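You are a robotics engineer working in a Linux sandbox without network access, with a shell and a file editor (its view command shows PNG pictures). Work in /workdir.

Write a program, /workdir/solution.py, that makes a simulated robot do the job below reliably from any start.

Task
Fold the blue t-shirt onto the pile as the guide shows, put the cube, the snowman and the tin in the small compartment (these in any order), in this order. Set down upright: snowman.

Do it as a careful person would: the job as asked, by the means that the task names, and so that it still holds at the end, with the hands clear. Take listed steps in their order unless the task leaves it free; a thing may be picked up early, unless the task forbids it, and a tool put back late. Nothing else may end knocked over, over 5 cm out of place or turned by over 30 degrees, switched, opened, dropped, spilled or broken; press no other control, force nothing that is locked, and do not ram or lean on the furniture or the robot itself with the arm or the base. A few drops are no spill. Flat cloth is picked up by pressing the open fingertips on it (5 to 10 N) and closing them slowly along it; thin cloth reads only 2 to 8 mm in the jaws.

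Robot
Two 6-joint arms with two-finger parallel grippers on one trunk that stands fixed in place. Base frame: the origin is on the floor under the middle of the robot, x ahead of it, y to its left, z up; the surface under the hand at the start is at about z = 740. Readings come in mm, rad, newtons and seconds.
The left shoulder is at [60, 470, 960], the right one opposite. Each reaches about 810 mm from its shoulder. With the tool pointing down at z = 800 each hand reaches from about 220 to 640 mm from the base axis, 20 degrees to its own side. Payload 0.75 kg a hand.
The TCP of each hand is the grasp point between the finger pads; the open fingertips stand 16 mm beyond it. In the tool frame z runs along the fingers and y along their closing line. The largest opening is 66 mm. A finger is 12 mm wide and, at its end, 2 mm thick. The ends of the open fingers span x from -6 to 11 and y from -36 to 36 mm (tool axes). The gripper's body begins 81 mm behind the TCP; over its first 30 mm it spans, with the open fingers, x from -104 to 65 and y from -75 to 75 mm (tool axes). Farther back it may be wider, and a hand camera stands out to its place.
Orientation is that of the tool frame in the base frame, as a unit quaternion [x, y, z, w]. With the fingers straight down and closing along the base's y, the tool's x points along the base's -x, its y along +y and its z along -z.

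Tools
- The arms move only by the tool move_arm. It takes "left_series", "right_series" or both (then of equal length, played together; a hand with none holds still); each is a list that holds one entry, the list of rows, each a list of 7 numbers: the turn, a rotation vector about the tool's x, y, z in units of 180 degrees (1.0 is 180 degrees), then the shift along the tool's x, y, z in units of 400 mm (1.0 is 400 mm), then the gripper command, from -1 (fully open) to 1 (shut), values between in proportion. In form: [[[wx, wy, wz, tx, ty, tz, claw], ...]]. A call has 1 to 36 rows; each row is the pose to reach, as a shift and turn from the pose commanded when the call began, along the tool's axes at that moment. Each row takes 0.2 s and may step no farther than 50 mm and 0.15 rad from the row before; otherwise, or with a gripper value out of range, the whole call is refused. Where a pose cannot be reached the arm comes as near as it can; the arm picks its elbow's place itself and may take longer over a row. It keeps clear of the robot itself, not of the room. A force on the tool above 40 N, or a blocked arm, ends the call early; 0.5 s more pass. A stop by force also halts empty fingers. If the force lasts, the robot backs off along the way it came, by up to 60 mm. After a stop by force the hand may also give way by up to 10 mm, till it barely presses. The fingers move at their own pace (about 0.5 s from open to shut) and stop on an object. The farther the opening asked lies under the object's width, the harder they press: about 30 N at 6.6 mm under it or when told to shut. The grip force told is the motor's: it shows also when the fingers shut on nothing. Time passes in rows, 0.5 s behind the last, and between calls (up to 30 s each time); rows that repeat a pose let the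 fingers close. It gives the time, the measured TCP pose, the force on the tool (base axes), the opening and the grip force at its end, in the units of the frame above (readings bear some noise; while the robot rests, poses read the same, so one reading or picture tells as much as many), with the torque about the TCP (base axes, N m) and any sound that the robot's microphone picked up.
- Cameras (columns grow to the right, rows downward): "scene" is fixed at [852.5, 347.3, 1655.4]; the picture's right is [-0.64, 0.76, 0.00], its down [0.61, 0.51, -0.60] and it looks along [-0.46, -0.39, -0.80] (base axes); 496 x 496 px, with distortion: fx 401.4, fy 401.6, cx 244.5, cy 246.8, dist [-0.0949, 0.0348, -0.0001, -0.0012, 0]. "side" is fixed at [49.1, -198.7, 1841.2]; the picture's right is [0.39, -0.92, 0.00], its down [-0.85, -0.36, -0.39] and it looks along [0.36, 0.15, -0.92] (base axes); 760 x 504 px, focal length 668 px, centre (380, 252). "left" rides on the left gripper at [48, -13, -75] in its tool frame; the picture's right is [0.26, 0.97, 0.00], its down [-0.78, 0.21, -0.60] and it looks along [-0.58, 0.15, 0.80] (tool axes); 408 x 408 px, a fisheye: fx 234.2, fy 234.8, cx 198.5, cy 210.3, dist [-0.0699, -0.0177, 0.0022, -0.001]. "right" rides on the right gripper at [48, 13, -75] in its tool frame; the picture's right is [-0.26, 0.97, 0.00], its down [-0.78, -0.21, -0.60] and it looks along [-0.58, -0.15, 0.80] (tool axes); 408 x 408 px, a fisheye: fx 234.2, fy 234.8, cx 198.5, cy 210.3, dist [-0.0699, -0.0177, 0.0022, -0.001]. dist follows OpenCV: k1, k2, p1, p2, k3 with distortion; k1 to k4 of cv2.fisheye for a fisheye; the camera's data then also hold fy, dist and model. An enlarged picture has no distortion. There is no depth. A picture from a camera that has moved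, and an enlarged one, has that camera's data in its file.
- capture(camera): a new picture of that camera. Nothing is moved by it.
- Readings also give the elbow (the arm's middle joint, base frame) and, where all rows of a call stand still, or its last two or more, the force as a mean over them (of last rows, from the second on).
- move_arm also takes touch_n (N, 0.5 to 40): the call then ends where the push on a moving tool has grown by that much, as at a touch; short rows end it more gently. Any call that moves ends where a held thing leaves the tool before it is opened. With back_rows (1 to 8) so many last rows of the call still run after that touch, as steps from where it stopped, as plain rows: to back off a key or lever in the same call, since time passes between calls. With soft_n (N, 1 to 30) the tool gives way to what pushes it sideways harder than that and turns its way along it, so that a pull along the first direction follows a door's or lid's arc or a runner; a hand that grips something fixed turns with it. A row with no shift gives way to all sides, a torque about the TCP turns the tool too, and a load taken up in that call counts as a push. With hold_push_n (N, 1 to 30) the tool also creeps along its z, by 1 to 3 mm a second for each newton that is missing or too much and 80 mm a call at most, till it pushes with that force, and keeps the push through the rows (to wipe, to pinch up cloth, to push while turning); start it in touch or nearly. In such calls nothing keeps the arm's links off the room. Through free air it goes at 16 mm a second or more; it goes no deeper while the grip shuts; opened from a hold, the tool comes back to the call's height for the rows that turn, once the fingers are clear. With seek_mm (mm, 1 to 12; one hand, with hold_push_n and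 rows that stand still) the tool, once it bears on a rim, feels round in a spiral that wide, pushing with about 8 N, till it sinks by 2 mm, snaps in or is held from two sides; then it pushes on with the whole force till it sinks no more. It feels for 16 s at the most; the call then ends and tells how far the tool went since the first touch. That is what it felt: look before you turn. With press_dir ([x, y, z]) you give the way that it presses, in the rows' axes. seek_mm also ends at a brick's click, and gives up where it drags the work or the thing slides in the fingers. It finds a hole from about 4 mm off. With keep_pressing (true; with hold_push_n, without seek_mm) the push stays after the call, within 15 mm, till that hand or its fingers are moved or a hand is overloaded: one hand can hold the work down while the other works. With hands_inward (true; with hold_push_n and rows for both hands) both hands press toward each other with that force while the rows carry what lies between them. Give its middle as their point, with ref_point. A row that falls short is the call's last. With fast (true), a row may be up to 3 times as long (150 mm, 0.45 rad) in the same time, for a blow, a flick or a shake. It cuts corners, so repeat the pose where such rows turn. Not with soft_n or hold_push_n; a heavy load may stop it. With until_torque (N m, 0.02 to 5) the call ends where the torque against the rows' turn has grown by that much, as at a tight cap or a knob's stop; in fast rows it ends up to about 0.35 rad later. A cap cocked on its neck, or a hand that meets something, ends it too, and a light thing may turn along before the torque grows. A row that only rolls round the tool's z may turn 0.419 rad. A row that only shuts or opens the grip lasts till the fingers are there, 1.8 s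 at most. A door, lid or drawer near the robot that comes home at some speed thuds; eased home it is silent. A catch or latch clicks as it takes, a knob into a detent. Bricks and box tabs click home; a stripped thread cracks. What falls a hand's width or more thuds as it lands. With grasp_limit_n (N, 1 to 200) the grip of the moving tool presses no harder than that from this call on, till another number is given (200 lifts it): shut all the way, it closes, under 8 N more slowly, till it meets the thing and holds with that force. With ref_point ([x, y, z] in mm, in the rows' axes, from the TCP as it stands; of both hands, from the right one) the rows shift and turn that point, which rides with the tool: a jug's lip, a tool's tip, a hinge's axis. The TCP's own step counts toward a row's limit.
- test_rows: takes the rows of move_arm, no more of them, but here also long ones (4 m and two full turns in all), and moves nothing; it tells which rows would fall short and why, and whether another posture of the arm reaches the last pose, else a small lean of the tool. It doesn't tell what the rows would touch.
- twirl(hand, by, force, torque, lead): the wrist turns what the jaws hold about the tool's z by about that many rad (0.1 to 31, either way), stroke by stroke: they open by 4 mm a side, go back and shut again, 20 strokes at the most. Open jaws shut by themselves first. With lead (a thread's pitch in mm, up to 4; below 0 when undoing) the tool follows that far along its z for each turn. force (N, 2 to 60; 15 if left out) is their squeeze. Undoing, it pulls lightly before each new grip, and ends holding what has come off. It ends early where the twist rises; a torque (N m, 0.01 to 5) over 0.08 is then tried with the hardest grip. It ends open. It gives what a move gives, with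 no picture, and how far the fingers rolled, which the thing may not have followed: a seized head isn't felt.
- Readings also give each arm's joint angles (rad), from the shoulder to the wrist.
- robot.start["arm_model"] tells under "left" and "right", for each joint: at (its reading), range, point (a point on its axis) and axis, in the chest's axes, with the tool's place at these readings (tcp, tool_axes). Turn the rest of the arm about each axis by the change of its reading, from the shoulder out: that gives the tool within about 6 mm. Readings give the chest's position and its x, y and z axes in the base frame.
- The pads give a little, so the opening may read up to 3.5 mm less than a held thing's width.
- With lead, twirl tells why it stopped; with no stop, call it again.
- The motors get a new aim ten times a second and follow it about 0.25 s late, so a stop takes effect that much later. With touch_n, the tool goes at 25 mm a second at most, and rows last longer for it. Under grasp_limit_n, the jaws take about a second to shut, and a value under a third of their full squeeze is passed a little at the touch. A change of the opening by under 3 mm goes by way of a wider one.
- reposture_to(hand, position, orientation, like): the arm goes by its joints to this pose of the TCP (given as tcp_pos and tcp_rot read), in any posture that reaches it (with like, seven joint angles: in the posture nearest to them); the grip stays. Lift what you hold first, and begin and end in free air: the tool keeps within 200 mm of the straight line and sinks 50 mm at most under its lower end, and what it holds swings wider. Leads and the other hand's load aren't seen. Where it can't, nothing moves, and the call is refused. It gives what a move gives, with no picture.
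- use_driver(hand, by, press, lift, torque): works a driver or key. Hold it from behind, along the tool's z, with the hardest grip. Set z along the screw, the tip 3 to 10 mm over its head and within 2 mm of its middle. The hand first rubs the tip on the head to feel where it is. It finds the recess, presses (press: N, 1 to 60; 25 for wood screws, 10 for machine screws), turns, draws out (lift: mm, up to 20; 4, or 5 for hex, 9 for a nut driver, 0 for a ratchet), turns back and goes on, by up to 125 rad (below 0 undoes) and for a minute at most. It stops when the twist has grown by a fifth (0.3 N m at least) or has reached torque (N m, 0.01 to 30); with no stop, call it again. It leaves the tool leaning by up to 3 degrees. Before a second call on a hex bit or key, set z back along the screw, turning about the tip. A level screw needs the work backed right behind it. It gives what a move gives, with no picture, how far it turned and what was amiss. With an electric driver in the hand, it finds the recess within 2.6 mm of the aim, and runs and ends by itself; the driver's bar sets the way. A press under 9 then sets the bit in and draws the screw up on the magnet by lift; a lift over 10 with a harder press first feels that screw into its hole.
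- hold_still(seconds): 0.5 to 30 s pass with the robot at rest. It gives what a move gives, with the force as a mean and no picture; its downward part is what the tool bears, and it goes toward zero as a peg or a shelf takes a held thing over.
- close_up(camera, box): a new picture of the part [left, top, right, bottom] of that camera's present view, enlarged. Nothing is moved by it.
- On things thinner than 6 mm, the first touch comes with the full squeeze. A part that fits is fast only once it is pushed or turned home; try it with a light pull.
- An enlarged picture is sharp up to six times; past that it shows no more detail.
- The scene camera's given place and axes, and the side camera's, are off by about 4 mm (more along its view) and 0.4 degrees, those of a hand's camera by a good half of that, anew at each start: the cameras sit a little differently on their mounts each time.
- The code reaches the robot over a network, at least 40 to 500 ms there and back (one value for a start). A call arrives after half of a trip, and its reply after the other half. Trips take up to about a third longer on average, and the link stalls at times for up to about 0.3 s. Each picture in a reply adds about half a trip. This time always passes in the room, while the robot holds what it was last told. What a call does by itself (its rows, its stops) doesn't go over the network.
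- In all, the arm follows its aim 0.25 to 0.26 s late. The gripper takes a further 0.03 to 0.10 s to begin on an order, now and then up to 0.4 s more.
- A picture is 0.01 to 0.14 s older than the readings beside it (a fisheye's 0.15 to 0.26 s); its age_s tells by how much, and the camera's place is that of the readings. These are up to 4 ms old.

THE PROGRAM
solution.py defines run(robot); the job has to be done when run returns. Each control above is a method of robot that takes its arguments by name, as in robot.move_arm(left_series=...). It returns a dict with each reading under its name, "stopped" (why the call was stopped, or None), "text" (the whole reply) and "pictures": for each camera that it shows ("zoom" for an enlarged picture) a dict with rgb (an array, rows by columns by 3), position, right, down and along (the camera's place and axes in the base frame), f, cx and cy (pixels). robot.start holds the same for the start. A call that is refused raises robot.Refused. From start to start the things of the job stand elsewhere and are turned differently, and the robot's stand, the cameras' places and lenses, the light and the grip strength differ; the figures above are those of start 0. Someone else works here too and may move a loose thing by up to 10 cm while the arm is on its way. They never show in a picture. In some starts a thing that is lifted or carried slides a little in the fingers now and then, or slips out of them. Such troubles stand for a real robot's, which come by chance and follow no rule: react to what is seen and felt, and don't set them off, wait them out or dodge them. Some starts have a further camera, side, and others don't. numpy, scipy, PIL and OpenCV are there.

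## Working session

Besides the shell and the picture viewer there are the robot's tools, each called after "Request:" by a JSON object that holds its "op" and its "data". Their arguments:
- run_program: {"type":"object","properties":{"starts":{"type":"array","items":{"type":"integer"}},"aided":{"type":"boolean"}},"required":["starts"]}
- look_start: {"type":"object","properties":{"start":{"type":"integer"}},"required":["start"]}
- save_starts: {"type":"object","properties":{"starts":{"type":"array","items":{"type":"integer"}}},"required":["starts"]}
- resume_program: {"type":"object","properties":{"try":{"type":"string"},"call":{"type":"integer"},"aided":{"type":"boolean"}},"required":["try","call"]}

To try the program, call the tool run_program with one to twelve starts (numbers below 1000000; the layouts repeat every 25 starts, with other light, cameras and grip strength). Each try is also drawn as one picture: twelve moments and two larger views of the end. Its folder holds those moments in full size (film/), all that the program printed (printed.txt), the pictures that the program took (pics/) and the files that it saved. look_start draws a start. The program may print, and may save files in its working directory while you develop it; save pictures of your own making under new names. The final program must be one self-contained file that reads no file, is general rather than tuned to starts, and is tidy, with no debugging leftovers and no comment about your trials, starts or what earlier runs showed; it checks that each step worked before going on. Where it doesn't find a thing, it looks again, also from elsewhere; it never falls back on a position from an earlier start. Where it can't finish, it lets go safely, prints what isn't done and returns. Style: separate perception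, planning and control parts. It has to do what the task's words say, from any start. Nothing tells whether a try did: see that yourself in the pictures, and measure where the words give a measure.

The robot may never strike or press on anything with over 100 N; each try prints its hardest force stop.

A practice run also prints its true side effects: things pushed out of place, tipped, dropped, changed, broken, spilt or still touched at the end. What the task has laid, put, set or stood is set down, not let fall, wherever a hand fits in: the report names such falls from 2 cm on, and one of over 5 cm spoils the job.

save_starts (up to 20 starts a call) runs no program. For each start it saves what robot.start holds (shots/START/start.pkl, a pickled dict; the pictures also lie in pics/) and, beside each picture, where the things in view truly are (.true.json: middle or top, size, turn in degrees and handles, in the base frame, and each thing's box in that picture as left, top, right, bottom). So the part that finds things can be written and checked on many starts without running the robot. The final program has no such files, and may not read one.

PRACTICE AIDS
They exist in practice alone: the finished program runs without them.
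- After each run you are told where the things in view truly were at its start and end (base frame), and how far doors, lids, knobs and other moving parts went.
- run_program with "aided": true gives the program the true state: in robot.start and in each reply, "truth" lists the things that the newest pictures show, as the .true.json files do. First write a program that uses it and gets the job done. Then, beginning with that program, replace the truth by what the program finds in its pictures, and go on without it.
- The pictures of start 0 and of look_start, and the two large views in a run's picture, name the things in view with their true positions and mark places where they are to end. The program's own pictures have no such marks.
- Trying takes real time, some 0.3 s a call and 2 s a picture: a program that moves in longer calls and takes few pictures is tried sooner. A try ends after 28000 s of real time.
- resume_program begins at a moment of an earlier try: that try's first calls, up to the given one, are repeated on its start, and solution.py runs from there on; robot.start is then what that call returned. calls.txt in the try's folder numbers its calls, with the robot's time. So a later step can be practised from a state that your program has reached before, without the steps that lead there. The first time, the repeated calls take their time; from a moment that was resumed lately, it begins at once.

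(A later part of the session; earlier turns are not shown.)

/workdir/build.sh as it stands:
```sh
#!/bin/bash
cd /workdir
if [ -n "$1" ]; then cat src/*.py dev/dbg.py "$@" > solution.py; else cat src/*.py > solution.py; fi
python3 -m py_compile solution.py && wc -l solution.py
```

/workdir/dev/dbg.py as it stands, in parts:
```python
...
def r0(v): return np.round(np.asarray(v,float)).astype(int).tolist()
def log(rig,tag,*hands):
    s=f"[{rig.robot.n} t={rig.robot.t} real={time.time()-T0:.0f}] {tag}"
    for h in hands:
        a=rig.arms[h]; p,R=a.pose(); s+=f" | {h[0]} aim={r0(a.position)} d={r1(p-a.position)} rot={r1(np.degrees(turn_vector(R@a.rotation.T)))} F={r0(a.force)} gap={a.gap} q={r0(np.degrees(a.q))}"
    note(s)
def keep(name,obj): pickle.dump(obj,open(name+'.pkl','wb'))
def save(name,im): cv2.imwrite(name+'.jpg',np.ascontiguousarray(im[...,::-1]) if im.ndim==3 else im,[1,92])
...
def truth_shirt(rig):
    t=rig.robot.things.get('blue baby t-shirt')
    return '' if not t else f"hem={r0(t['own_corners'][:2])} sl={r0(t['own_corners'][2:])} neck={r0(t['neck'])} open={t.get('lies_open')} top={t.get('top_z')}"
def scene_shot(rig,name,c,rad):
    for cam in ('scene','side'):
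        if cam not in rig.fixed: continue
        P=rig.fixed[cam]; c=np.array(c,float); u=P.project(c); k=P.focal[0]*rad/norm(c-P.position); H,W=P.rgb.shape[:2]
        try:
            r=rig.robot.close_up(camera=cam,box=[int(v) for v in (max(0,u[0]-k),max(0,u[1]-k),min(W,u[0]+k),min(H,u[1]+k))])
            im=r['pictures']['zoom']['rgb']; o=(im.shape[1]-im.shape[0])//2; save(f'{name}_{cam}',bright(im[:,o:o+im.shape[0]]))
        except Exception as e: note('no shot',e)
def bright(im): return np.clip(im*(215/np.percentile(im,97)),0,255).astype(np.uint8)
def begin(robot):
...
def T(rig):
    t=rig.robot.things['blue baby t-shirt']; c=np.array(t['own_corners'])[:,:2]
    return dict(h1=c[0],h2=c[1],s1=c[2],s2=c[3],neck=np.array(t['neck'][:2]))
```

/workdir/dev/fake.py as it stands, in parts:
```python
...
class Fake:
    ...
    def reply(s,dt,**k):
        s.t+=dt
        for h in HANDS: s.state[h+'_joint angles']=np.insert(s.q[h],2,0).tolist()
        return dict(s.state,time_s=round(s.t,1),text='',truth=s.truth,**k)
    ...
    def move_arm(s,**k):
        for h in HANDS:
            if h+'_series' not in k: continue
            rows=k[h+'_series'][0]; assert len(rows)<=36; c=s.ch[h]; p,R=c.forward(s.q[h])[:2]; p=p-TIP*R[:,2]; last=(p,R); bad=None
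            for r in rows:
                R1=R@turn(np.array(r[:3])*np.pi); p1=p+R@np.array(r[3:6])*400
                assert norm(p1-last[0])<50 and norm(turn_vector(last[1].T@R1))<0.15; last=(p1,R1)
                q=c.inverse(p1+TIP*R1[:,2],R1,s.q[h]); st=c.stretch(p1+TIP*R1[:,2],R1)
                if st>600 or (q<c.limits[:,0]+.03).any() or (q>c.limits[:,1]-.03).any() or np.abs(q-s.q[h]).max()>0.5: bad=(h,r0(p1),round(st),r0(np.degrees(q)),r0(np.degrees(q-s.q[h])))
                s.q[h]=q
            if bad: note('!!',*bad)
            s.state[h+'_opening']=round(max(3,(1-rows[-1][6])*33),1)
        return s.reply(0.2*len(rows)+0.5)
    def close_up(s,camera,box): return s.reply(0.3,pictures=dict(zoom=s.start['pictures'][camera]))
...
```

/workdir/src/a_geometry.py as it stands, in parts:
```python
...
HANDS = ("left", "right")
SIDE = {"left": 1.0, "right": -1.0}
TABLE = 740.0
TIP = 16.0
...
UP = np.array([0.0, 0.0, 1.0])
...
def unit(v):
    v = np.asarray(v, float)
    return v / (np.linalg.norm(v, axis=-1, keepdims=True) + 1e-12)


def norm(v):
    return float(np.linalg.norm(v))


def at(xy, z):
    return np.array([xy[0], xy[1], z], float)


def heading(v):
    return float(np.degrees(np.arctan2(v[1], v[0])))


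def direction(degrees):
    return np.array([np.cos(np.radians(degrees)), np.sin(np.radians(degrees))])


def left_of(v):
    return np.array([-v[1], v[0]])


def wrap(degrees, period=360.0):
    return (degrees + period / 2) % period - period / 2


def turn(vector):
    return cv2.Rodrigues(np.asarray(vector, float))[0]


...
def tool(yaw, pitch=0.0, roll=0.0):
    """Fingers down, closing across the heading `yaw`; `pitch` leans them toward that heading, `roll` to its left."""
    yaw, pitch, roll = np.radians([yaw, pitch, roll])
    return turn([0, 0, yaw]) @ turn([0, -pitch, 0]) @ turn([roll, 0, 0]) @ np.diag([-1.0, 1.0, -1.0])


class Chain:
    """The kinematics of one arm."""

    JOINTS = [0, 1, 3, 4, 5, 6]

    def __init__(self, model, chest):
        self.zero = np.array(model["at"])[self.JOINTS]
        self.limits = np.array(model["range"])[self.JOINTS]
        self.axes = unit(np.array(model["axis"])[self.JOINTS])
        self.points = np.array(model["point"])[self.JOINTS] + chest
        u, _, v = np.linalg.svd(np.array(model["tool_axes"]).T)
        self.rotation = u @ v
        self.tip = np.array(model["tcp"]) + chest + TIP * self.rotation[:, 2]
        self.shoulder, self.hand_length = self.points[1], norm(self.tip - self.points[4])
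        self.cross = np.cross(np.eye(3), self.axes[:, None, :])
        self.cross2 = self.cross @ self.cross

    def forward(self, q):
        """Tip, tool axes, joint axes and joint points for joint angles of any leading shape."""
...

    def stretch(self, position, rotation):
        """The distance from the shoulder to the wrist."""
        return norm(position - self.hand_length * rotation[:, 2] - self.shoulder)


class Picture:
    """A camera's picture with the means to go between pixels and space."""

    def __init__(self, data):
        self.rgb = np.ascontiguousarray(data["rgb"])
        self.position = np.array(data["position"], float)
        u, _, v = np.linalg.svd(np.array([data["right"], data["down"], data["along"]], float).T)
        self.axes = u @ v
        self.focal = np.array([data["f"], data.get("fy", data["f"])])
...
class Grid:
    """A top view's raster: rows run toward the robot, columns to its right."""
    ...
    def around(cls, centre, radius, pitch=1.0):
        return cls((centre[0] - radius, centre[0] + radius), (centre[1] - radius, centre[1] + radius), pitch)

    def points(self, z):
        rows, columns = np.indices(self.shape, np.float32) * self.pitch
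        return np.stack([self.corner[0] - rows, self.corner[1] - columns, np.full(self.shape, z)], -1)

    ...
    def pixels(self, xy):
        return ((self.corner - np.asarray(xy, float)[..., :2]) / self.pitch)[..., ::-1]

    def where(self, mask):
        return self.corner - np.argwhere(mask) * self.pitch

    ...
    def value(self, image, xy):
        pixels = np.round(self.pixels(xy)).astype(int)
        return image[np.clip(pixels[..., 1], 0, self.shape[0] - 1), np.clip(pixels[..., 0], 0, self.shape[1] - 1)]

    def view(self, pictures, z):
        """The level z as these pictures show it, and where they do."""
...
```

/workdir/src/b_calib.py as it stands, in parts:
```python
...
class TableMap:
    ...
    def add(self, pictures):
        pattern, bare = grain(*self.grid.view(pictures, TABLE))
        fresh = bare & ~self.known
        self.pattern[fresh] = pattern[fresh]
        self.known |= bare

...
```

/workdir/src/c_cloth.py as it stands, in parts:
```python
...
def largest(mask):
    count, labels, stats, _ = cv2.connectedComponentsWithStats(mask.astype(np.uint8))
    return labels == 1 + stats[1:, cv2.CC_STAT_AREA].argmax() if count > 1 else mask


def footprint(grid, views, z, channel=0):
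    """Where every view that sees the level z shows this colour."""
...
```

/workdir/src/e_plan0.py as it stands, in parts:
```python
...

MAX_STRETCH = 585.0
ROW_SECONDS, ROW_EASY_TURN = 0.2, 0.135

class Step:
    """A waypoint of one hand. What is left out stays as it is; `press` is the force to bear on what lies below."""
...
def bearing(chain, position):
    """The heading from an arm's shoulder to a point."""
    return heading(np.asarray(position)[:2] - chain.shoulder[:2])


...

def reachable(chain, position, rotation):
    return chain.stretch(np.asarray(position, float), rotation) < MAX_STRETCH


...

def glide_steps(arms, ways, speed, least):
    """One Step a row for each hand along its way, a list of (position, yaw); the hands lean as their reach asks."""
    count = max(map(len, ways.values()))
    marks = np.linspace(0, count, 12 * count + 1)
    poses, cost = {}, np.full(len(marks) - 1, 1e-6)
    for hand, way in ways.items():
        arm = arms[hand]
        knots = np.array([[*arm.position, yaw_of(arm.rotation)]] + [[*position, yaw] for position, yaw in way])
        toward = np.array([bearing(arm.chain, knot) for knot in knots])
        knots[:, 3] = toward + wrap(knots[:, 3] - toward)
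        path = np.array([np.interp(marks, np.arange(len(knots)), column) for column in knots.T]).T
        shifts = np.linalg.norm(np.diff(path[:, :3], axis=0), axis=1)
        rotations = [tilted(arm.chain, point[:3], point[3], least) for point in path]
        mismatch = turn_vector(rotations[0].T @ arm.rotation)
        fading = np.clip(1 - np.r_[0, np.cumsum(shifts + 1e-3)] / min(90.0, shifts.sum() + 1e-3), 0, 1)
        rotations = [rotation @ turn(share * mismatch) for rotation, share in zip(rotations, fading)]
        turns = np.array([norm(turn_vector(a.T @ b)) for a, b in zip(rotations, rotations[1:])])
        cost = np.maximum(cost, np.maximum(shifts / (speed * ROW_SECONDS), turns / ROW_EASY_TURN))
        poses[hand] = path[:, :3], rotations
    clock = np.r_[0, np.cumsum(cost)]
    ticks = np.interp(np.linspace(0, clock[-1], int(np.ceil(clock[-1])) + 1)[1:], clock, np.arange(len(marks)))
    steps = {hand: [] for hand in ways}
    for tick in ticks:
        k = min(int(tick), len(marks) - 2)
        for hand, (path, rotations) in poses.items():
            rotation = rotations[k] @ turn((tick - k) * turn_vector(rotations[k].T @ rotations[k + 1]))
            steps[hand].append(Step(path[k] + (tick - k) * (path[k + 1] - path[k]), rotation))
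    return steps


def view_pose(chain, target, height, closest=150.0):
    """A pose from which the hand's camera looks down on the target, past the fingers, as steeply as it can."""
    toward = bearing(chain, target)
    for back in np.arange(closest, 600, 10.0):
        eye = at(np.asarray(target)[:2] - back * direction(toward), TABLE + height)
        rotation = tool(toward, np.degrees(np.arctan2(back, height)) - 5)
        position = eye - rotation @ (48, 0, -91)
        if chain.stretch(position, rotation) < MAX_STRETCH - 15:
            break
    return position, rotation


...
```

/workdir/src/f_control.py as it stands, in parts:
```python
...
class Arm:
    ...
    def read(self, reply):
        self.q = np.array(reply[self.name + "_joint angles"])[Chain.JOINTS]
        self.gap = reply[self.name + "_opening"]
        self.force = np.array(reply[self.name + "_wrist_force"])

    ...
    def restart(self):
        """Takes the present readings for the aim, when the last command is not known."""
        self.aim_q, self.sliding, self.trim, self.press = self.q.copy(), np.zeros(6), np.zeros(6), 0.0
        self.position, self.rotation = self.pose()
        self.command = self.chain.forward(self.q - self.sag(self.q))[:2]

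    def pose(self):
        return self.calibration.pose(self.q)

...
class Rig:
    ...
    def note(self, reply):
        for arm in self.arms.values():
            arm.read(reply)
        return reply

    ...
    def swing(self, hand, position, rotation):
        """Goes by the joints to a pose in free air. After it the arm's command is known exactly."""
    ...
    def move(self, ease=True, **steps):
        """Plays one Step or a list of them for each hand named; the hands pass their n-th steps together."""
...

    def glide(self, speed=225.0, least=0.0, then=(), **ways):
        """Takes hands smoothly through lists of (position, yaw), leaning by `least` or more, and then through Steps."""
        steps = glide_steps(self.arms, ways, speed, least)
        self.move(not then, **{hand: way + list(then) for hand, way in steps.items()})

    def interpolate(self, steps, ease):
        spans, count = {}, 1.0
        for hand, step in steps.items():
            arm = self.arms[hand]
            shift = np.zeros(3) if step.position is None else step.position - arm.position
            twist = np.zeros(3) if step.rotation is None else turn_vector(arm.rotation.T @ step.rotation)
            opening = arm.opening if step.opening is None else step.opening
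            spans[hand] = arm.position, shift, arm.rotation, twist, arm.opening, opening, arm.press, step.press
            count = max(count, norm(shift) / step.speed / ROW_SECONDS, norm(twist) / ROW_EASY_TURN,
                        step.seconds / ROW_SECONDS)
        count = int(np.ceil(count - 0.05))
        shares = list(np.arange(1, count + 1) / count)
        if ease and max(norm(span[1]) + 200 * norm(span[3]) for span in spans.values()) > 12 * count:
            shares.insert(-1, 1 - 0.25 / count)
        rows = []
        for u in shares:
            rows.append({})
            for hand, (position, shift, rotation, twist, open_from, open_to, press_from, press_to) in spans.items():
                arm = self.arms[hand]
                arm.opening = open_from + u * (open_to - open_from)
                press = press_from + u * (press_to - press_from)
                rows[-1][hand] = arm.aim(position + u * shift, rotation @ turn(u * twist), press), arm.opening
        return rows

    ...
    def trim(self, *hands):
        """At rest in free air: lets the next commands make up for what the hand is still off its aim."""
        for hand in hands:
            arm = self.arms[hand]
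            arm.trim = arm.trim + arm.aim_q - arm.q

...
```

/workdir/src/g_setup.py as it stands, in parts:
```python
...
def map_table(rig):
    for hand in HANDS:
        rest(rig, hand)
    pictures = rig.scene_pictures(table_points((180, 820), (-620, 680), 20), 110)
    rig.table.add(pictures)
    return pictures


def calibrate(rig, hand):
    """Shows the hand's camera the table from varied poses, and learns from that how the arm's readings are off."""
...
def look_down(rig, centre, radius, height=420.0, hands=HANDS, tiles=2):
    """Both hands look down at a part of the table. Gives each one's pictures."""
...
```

```bash
cd /workdir
python3 - <<'E'
s=open('src/a_geometry.py').read()
a=s.index('    def stretch('); b=s.index('class Picture')
s=s[:a]+'''    def wrist_and_elbow(self, position, fingers):
        """Where these are, with the elbow up, for a tip's position and directions of the fingers of any shape."""
        wrist = position - self.hand_length * fingers
        span = np.linalg.norm(wrist - self.shoulder, axis=-1, keepdims=True)
        along = (wrist - self.shoulder) / span
        run = np.minimum((self.upper_arm ** 2 - self.forearm ** 2 + span ** 2) / (2 * span), self.upper_arm)
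        rise = np.sqrt(self.upper_arm ** 2 - run ** 2)
        return wrist, self.shoulder + run * along + rise * unit(UP - along[..., 2:] * along)

    def strain(self, position, fingers):
        """Above zero where the arm would be stretched out, or its wrist too straight or too bent."""
        wrist, elbow = self.wrist_and_elbow(position, fingers)
        forearm = unit(wrist - elbow)
        below = np.cross(unit(np.cross(UP, wrist - self.shoulder)), forearm)
        stretch = np.linalg.norm(wrist - self.shoulder, axis=-1) - self.MAX_STRETCH
        return np.max([stretch, 60 * (0.2 - (fingers * below).sum(-1)), 60 * (-0.4 - (fingers * forearm).sum(-1))], 0)

    def balls(self, position, rotation):
        """Centres and radii of balls that fill the hand and the forearm."""
        wrist, elbow = self.wrist_and_elbow(position, rotation[:, 2])
        centres = np.r_[position + self.HAND[:, :3] @ rotation.T, np.linspace(wrist, elbow, 6)]
        return centres, np.r_[self.HAND[:, 3], np.full(6, 42.0)]


'''+s[b:]
s=s.replace('''    JOINTS = [0, 1, 3, 4, 5, 6]
''','''    JOINTS = [0, 1, 3, 4, 5, 6]
    MAX_STRETCH = 583.0
    HAND = np.array([[0, 0, -22, 22], [0, 0, -65, 36], [0, -52, -110, 28], [0, 52, -110, 28], [0, 0, -120, 40],
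                     [48, 0, -91, 28], [-86, 0, -125, 32], [-45, 0, -150, 26], [0, 0, -170, 40]], float)
''')
s=s.replace('''        self.cross = np.cross(np.eye(3)''','''        self.upper_arm, self.forearm = norm(self.points[2] - self.shoulder), norm(self.points[4] - self.points[2])
        self.cross = np.cross(np.eye(3)''')
open('src/a_geometry.py','w').write(s)

s=open('src/e_plan0.py').read()
s=s.replace("MAX_STRETCH = 585.0\n","")
a=s.index('def reachable('); b=s.index('def glide_steps(')
s=s[:a]+'''def clearance(arms, poses):
    """The room between the two arms at these poses, given by hand."""
    (a, a_radii), (b, b_radii) = [arms[hand].chain.balls(*poses[hand]) for hand in HANDS]
    return (np.linalg.norm(a[:, None] - b, axis=-1) - a_radii[:, None] - b_radii).min()


def leaned(chain, position, rotation):
    """The rotation, pitched about its closing line just as far as the arm needs to reach the position."""
    options = [rotation @ turn([0, np.radians(sense * lean), 0]) for lean in np.arange(0, 46, 2.5) for sense in (-1, 1)]
    strains = chain.strain(np.asarray(position, float), np.array(options)[:, :, 2])
    return options[np.maximum(strains, 0).argmin()]


def tilted(chain, position, yaw, lean=0.0):
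    """The hand at this yaw, leaning away from its shoulder by as near to `lean` as the arm can."""
    toward = direction(bearing(chain, position))
    leans = np.radians(np.arange(-15.0, 80.0, 0.5))
    strains = chain.strain(np.asarray(position, float), np.c_[np.outer(np.sin(leans), toward), -np.cos(leans)])
    best = leans[(np.maximum(strains, 0) + 0.01 * np.abs(leans - np.radians(lean))).argmin()]
    return turn(-best * at(left_of(toward), 0)) @ tool(yaw)


def yaw_of(rotation):
    """The yaw that a leaning hand has once it is set upright."""
    axis = np.cross(rotation[:, 2], -UP)
    return heading(-(turn(unit(axis) * np.arccos(np.clip(-rotation[2, 2], -1, 1))) @ rotation)[:, 0])


def lean_of(rotation):
    return float(np.degrees(np.arccos(np.clip(-rotation[2, 2], -1, 1))))


class Grip:
    """Where to take hold: the point, the heading to close along and how far that may be off, and the opening."""

    def __init__(self, point, closing, opening, slack=20.0, z=TABLE + 2, twist=0.0):
        self.point, self.closing, self.opening = np.array(point[:2], float), closing, opening
        self.slack, self.z, self.twist, self.rotation = slack, z, twist, None

    def options(self, chain):
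        """Rotations of the hand that close level on the point, the best first, each with its cost."""
        position, options = at(self.point, self.z + 25), []
        for offset in np.arange(-self.slack, self.slack + 1, 5.0):
            for yaw in (self.closing + offset + 90, self.closing + offset - 90):
                roll = abs(wrap(yaw - bearing(chain, position) - self.twist))
                pitches = np.radians(np.arange(-35.0, 46.0, 5.0))
                strains = chain.strain(position, np.c_[np.outer(np.sin(pitches), direction(yaw)), -np.cos(pitches)])
                for pitch, strain in zip(np.degrees(pitches), strains):
                    cost = 20 * max(strain, 0) + 0.4 * abs(pitch) + 0.5 * abs(offset) + 0.15 * roll
                    options.append((cost + 3 * max(0, roll - 120), yaw, pitch))
        return [(cost, tool(yaw, pitch)) for cost, yaw, pitch in sorted(options)[:150]]


def orient_grips(arms, grips):
    """Gives each Grip its rotation, such that two hands stay clear of each other. Returns the cost."""
    options = {hand: grip.options(arms[hand].chain) for hand, grip in grips.items()}
    if len(grips) == 1:
        (hand, grip), = grips.items()
        cost, grip.rotation = options[hand][0]
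        return cost
    balls = {hand: [arms[hand].chain.balls(at(grips[hand].point, grips[hand].z), rotation) for _, rotation in choice]
             for hand, choice in options.items()}
    left, right = [np.array([centres for centres, _ in balls[hand]], np.float32) for hand in HANDS]
    radii = balls["left"][0][1]
    rooms = np.array([(np.linalg.norm(one[:, None] - right[:, None], axis=-1) - radii[:, None] - radii).min((1, 2))
                      for one in left])
    costs = np.add.outer(*[[cost for cost, _ in options[hand]] for hand in HANDS]) + 8 * np.maximum(18 - rooms, 0)
    for hand, index in zip(HANDS, np.unravel_index(costs.argmin(), costs.shape)):
        grips[hand].rotation = options[hand][index][1]
    return costs.min()


'''+s[b:]
s=s.replace("def glide_steps(arms, ways, speed, least):","def glide_steps(arms, ways, speed, lean):").replace("tilted(arm.chain, point[:3], point[3], least)","tilted(arm.chain, point[:3], point[3], lean)")
s=s.replace("if chain.stretch(position, rotation) < MAX_STRETCH - 15:","if chain.strain(position, rotation[:, 2]) < -8:")
open('src/e_plan0.py','w').write(s)
s=open('src/f_control.py').read()
a=s.index('    def glide('); b=s.index('    def interpolate(')
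s=s[:a]+'''    def glide(self, speed=225.0, lean=0.0, then=(), **ways):
        """Takes hands smoothly through lists of (position, yaw) and then through Steps; they lean to keep apart."""
        options = []
        for more in (0, 10, 20, 30, 40):
            steps = glide_steps(self.arms, ways, speed, lean + more)
            options.append((self.least_room(steps), steps))
            if options[-1][0] > 12:
                break
        steps = max(options, key=lambda option: option[0])[1]
        self.move(not then, **{hand: way + list(then) for hand, way in steps.items()})

    def least_room(self, steps):
        rooms = []
        for row in zip(*steps.values()):
            poses = {hand: (arm.position, arm.rotation) for hand, arm in self.arms.items()}
            poses.update({hand: (step.position, step.rotation) for hand, step in zip(steps, row)})
            rooms.append(clearance(self.arms, poses))
        return min(rooms)

'''+s[b:]
open('src/f_control.py','w').write(s)
s=open('dev/fake.py').read()
s=s.replace("st=c.stretch(p1+TIP*R1[:,2],R1)","st=norm(p1+(TIP-c.hand_length)*R1[:,2]-c.shoulder)").replace("or np.abs(q-s.q[h]).max()>0.5","or np.abs(q-s.q[h]).max()>0.5 or q[4]<0.08")
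s=s.replace("        return s.reply(0.2*len(rows)+0.5)","""        room=clearance({h:type('A',(),dict(chain=s.ch[h])) for h in HANDS},{h:s.ch[h].forward(s.q[h])[:2] for h in HANDS})
        if room<8: note('!! room',round(room))
        return s.reply(0.2*len(rows)+0.5)""")
open('dev/fake.py','w').write(s)
E
cat > dev/x_common.py <<'E'
def safe(rig,fn,*a,**k):
    try: fn(*a,**k); return True
    except Halted as e: note('HALT',str(e)[:200]); log(rig,'halted',*HANDS); return False
def pinch(rig,grips,press=7.0,hover=25,close=1.0):
    if any(g.rotation is None for g in grips.values()): note('grip cost',round(orient_grips(rig.arms,grips)))
    rig.move(**{h:[Step(at(g.point,g.z+hover+45),g.rotation,g.opening),Step(at(g.point,g.z+hover),speed=150)] for h,g in grips.items()})
    rig.trim(*grips); z={h:g.z+8*np.hypot(*g.rotation[:2,2]) for h,g in grips.items()}
    if not safe(rig,rig.move,False,**{h:[Step(at(g.point,z[h]),speed=80),Step(press=press,seconds=0.4),Step(press=press,opening=0,seconds=close)] for h,g in grips.items()}):
        safe(rig,rig.move,False,**{h:[Step(at(g.point,z[h]),g.rotation,press=press,opening=0,seconds=0.6)] for h,g in grips.items()})
    log(rig,'pinched',*grips)
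    for h in grips: rig.arms[h].trim=np.zeros(6)
def top(rig,name,c,rad,height=430):
    V=look_down(rig,np.array(c,float),rad,height); g=Grid.around(c,rad,1.0)
    save(name,np.hstack([bright(g.view(v,745)[0]) for v in V])); keep(name,dict(V=[[p.__dict__ for p in v] for v in V],things=dict(rig.robot.things)))
    log(rig,name+' '+truth_shirt(rig)); return V,g
def setup(robot):
    rig=begin(robot); f=f'/workdir/cache/{rig.number}.pkl'
    if os.path.exists(f):
        d=pickle.load(open(f,'rb'))
        for h in HANDS: rig.arms[h].calibration.x=d[h]; rig.arms[h].restart()
        for h in HANDS: rig.swing(h,*view_pose(rig.arms[h].chain,np.array([430,SIDE[h]*60]),420,170))
        rig.edge=find_edge(rig); note('edge',rig.edge)
        return rig
    pics=map_table(rig); keep('map',dict(pics=[p.__dict__ for p in pics],things=dict(rig.robot.things)))
    for h in HANDS:
        calibrate(rig,h); rig.move(**{h:Step(*view_pose(rig.arms[h].chain,np.array([430,SIDE[h]*100]),420))})
    pickle.dump({h:rig.arms[h].calibration.x for h in HANDS},open(f,'wb')); rig.edge=find_edge(rig); note('edge',rig.edge); return rig
def find_edge(rig):
    V=look_down(rig,np.array([330,0.]),200,400); g=Grid((170,340),(-200,200))
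    im=g.view(V[0],TABLE)[0].astype(float); p=np.percentile(np.log(im[...,0]+5),80,axis=1); d=p[:-4]-p[4:]; d[p[4:]<2]=0
    return g.corner[0]-(d.argmax()+2)
def heap_frame(rig):
    t=rig.robot.things['blue baby t-shirt']; c=np.array(t['centre']); a=heading(np.array(t['neck'])-c)
    V=look_down(rig,c,170,350); g=Grid.around(c,170,1.0); m=largest(footprint(g,V,750)); c=g.where(m).mean(0)
    return (lambda u,v: c+u*direction(a)+v*direction(a+90)),a
def G(rig,h,xy,yaw,opening,pitch=0):
    g=Grip(xy,yaw+90,opening); g.rotation=leaned(rig.arms[h].chain,at(xy,TABLE+30),tool(yaw,pitch)); return g
def two(rig,pts):
    L,R=rig.arms['left'],rig.arms['right']; d=(L.position-R.position)[:2]; a0=heading(d); s0=norm(d)
    return {h:[(np.array(c,float)+SIDE[h]*(s or s0)/2*at(direction(a),0),yaw_of(rig.arms[h].rotation)+wrap(a-a0)) for c,a,s in pts] for h in HANDS}
def let_go(rig,hands,opening=30,away=None):
    safe(rig,rig.move,**{h:[Step(opening=opening,seconds=0.4),Step(rig.arms[h].position+(away[h] if away else np.array([0,SIDE[h]*15,60.])),tilted(rig.arms[h].chain,rig.arms[h].position+[0,0,60],yaw_of(rig.arms[h].rotation),lean_of(rig.arms[h].rotation)))] for h in hands})
def cuffs(rig):
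    F,a=heap_frame(rig); s2=F(-104,-40); s1=F(25,57)
    pinch(rig,dict(right=G(rig,'right',s2,a-41,40,pitch=25),left=G(rig,'left',s1,a-180,30,pitch=25)),hover=45)
    e=rig.edge
    safe(rig,rig.glide,lean=25,left=[(at(s1,800),a-180),([e+170,110,900],-75),([e+290,165,1010],-75)],right=[(at(s2,800),a-41),([e+170,-110,900],75),([e+290,-165,1010],75)])
    log(rig,'up '+truth_shirt(rig),*HANDS)
    safe(rig,rig.glide,lean=15,**two(rig,[([e+300,0,940],90,335),([e+180,0,810],90,335),([e+70,0,756],90,335)]))
    let_go(rig,HANDS,35)
def hem_frame(rig):
    t=T(rig); l,r=sorted([t['h1'],t['h2']],key=lambda p:-p[1]); u=unit(l-r); n=left_of(u)
    return l,r,u,(n if n@(t['neck']-l)>0 else -n)
def stretch(rig,most=430,step=12):
    while True:
        L,R=rig.arms['left'],rig.arms['right']; d=L.position-R.position; lag=norm(d)-norm(L.pose()[0]-R.pose()[0]); note('span',round(norm(d)),'lag',round(lag,1),L.gap,R.gap)
        if lag>8 or norm(d)>most: return norm(d)-lag-6
        if not safe(rig,rig.move,**{h:Step(rig.arms[h].position+SIDE[h]*step/2*unit(d)) for h in HANDS}): return norm(d)
def run(robot):
    try: main(robot)
    except Exception: note(traceback.format_exc())
E
cat > dev/e8.py <<'E'
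def hem_lay(rig,variant,y0=0):
    l,r,u,n=hem_frame(rig); grips={}
    for h,c in (('left',l),('right',r)):
        w=-SIDE[h]*u
        if variant==0: grips[h]=Grip(c+12*w+8*n,heading(w+n),36)
        if variant==1: grips[h]=Grip(c+9*w+9*n,heading(n),30)
        if variant==2: grips[h]=Grip(c+13*w+13*n,heading(w-n),30)
        if variant==3: grips[h]=Grip(c+11*w+9*n,heading(w),32)
    pinch(rig,grips); e=rig.edge; c=(rig.arms['left'].position+rig.arms['right'].position)/2; a=heading(u); s=norm(grips['left'].point-grips['right'].point)+240-norm(l-r); x0=min(e+390,630)
    safe(rig,rig.glide,**two(rig,[(c+[0,0,60],a,None),([e+230,y0,1000],90,s),([e+280,y0,1130],90,s),([x0,y0,1120],90,s)]))
    scene_shot(rig,'e_hang',[x0,y0,960],260); log(rig,'hang '+truth_shirt(rig),*HANDS)
    safe(rig,rig.glide,**two(rig,[([x0-10,y0,1075],90,s),([x0-130,y0,1030],90,s),([x0-250,y0,930],90,s),([e+20,y0,820],90,s),([e-15,y0,775],90,s)]))
    log(rig,'laid',*HANDS); let_go(rig,HANDS)
def shoulders(rig,V,g,variant):
    l,r,u,n=hem_frame(rig); m=largest(footprint(g,V,745)); grips={}
    for h,c in (('left',l),('right',r)):
        out=SIDE[h]*u; t=np.arange(40,260.); pts=c+14*out+np.outer(t,n); k=g.value(m,pts).argmax(); p=pts[k]+(10*n if variant%2==0 else 13*n)
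        grips[h]=Grip(p,heading(n) if variant%2==0 else heading(u),28,30)
    pinch(rig,grips); e=rig.edge; c=(rig.arms['left'].position+rig.arms['right'].position)/2; a=heading(u); s=norm(grips['left'].point-grips['right'].point)
    safe(rig,rig.glide,**two(rig,[(c+[0,0,50],a,None),([e+120,0,1000],90,s),([e+20,0,1100],90,s)]))
    s=stretch(rig,s+40); scene_shot(rig,'e_hang',[e+20,0,940],260); log(rig,'hang '+truth_shirt(rig),*HANDS)
    if variant<2: way=[([e-10,0,1060],90,s),([e+80,0,1000],90,s),([e+220,0,830],90,s),([e+335,0,750],90,s)]
    else: way=[([e-30,0,1085],90,s),([e-30,0,980],90,s),([e+60,0,880],90,s),([e+200,0,790],90,s),([e+335,0,750],90,s)]
    safe(rig,rig.glide,**two(rig,way)); log(rig,'laid',*HANDS); let_go(rig,HANDS)
def generic(rig,V,g,tag):
    m=largest(footprint(g,V,750)); P=g.where(m); c=P.mean(0); d=np.linalg.norm(P-c,axis=1)-0.25*(P-c)[:,1]; tip=P[d.argmax()]
    near=P[np.linalg.norm(P-tip,axis=1)<35]; inw=unit(near.mean(0)-tip); e=rig.edge; x=e+170
    rig.move(left=Step([330,380,1000],tool(-30,30)))
    pinch(rig,dict(right=Grip(tip+15*inw,heading(inw)+90,46,30)),hover=45); R=rig.arms['right']; yaw=yaw_of(R.rotation)
    safe(rig,rig.glide,right=[(R.position+[0,0,90],yaw),([x,0,1050],50),([x-20,130,1190],60)]); log(rig,'hang '+truth_shirt(rig),'right')
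    safe(rig,rig.glide,right=[([x-20,170,1080],60),([x,50,1030],55),([x,-230,950],35)]); log(rig,'dragged '+truth_shirt(rig),'right')
    V=look_down(rig,np.array([x,40.]),170,330,('left',),1); g=Grid.around([x,40],170); m=largest(footprint(g,V,745)); P=g.where(m); tip=P[P[:,1].argmax()]
    near=P[np.linalg.norm(P-tip,axis=1)<35]; inw=unit(near.mean(0)-tip); im=bright(g.view(V[0],745)[0]); cv2.circle(im,tuple(r0(g.pixels(tip+13*inw))),4,(255,0,0),1); save(tag+'_far',im)
    pinch(rig,dict(left=Grip(tip+13*inw,heading(inw)+90,36,45))); L=rig.arms['left']; s=norm(L.position-R.position)
    safe(rig,rig.glide,lean=15,left=[(L.position+[0,0,60],yaw_of(L.rotation)),([e+290,s/2-5,1040],-60)],right=[(R.position+[0,0,40],35),([e+290,5-s/2,1040],60)])
    s=stretch(rig); scene_shot(rig,tag+'_hang',[e+290,0,920],260); log(rig,'up '+truth_shirt(rig),*HANDS)
    safe(rig,rig.glide,lean=15,**two(rig,[([e+340,0,990],90,s),([e+180,0,830],90,s),([e+50,0,756],90,s)])); let_go(rig,HANDS,35)
def main(robot):
    rig=setup(robot); e=rig.edge; grp=rig.number//25; v={3:0,20:1,22:2,24:3}[rig.number%25]; c=[e+190,0]
    if grp<2:
        cuffs(rig); V,g=top(rig,'top1',c,260)
        if grp==0: shoulders(rig,V,g,v)
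        else: hem_lay(rig,v)
        top(rig,'top2',c,260)
    else:
        for k in (0,1):
            V,g=top(rig,f'top{k}',c,260); generic(rig,V,g,f'g{k}')
        top(rig,'top2',c,260)
E
./build.sh dev/x_common.py dev/e8.py; for n in 20 45 70; do python3 dev/fake.py $n /workdir/runs/009_start20/top1.pkl | cut -c1-150 | grep -v "^span\|top[012]"; done
```

```text
1047 solution.py
edge 250
[10 t=15.2 real=0] pinched | r aim=[296, -75, 745] d=[-3.5, -1.8, -4.6] rot=[-0.0, 0.9, -0.7] F=[0, 0, 0] gap=3 q=[72, 39, 99, -38, 44, 110] | l aim=[
[11 t=19.9 real=0] up hem=[[487, -118, 749], [510, 117, 743]] sl=[[286, 161, 745], [346, -173, 748]] neck=[402, 33, 746] open=0.64 top=771.0 | l aim=[
grip cost 12
[21 t=33.1 real=1] pinched | l aim=[459, 136, 742] d=[-3.9, 3.3, -5.9] rot=[0.6, 0.7, -0.0] F=[0, -1, 0] gap=3 q=[40, 48, 75, 0, 56, 39] | r aim=[433,
[28 t=39.4 real=1] hang hem=[[487, -118, 749], [510, 117, 743]] sl=[[286, 161, 745], [346, -173, 748]] neck=[402, 33, 746] open=0.64 top=771.0 | l aim
[29 t=42.5 real=1] laid | l aim=[585, 156, 750] d=[9.2, -3.6, 14.0] rot=[-1.1, -1.9, -0.3] F=[0, -1, 0] gap=3 q=[31, 61, 44, 0, 63, 35] | r aim=[585, 

edge 250
[10 t=15.2 real=0] pinched | r aim=[296, -75, 745] d=[-3.4, -1.9, -4.4] rot=[-0.0, 0.9, -0.7] F=[0, 0, 0] gap=3 q=[72, 37, 102, -39, 43, 112] | l aim=
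[11 t=19.9 real=0] up hem=[[487, -118, 749], [510, 117, 743]] sl=[[286, 161, 745], [346, -173, 748]] neck=[402, 33, 746] open=0.64 top=771.0 | l aim=[
grip cost 21
[21 t=33.1 real=1] pinched | l aim=[500, 109, 742] d=[-3.8, 3.2, -6.8] rot=[0.7, 0.8, 0.0] F=[0, -1, 0] gap=3 q=[41, 59, 53, 0, 67, -51] | r aim=[479,
[24 t=37.4 real=1] hang hem=[[487, -118, 749], [510, 117, 743]] sl=[[286, 161, 745], [346, -173, 748]] neck=[402, 33, 746] open=0.64 top=771.0 | l aim
[25 t=41.1 real=1] laid | l aim=[235, 111, 775] d=[-1.0, -0.4, 0.7] rot=[-0.3, -0.1, 0.2] F=[0, -1, 0] gap=3 q=[66, 22, 117, -1, 29, -19] | r aim=[235

edge 250
grip cost 8
[11 t=16.1 real=0] pinched | r aim=[450, -64, 742] d=[-3.9, -3.0, -6.4] rot=[-0.6, 0.8, -0.1] F=[0, 0, 0] gap=3 q=[47, 57, 58, -4, 65, -50]
[12 t=20.4 real=0] hang hem=[[487, -118, 749], [510, 117, 743]] sl=[[286, 161, 745], [346, -173, 748]] neck=[402, 33, 746] open=0.64 top=771.0 | r aim
[13 t=24.3 real=0] dragged hem=[[487, -118, 749], [510, 117, 743]] sl=[[286, 161, 745], [346, -173, 748]] neck=[402, 33, 746] open=0.64 top=771.0 | r 
grip cost 8
[18 t=32.2 real=0] pinched | l aim=[430, 106, 742] d=[-3.6, 3.6, -6.0] rot=[0.7, 0.7, 0.0] F=[0, -1, 0] gap=3 q=[45, 49, 72, 0, 58, -49]
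[25 t=38.1 real=0] up hem=[[487, -118, 749], [510, 117, 743]] sl=[[286, 161, 745], [346, -173, 748]] neck=[402, 33, 746] open=0.64 top=771.0 | l aim=[
grip cost 8
[36 t=54.0 real=1] pinched | r aim=[450, -64, 742] d=[-3.9, -3.0, -6.4] rot=[-0.6, 0.8, -0.1] F=[0, 0, 0] gap=3 q=[47, 57, 58, -4, 65, -50]
[37 t=58.3 real=1] hang hem=[[487, -118, 749], [510, 117, 743]] sl=[[286, 161, 745], [346, -173, 748]] neck=[402, 33, 746] open=0.64 top=771.0 | r aim
[38 t=62.2 real=1] dragged hem=[[487, -118, 749], [510, 117, 743]] sl=[[286, 161, 745], [346, -173, 748]] neck=[402, 33, 746] open=0.64 top=771.0 | r 
grip cost 8
[43 t=70.1 real=1] pinched | l aim=[430, 106, 742] d=[-3.6, 3.6, -6.0] rot=[0.7, 0.7, 0.0] F=[0, -1, 0] gap=3 q=[45, 49, 72, 0, 58, -49]
[50 t=76.0 real=1] up hem=[[487, -118, 749], [510, 117, 743]] sl=[[286, 161, 745], [346, -173, 748]] neck=[402, 33, 746] open=0.64 top=771.0 | l aim=[
```

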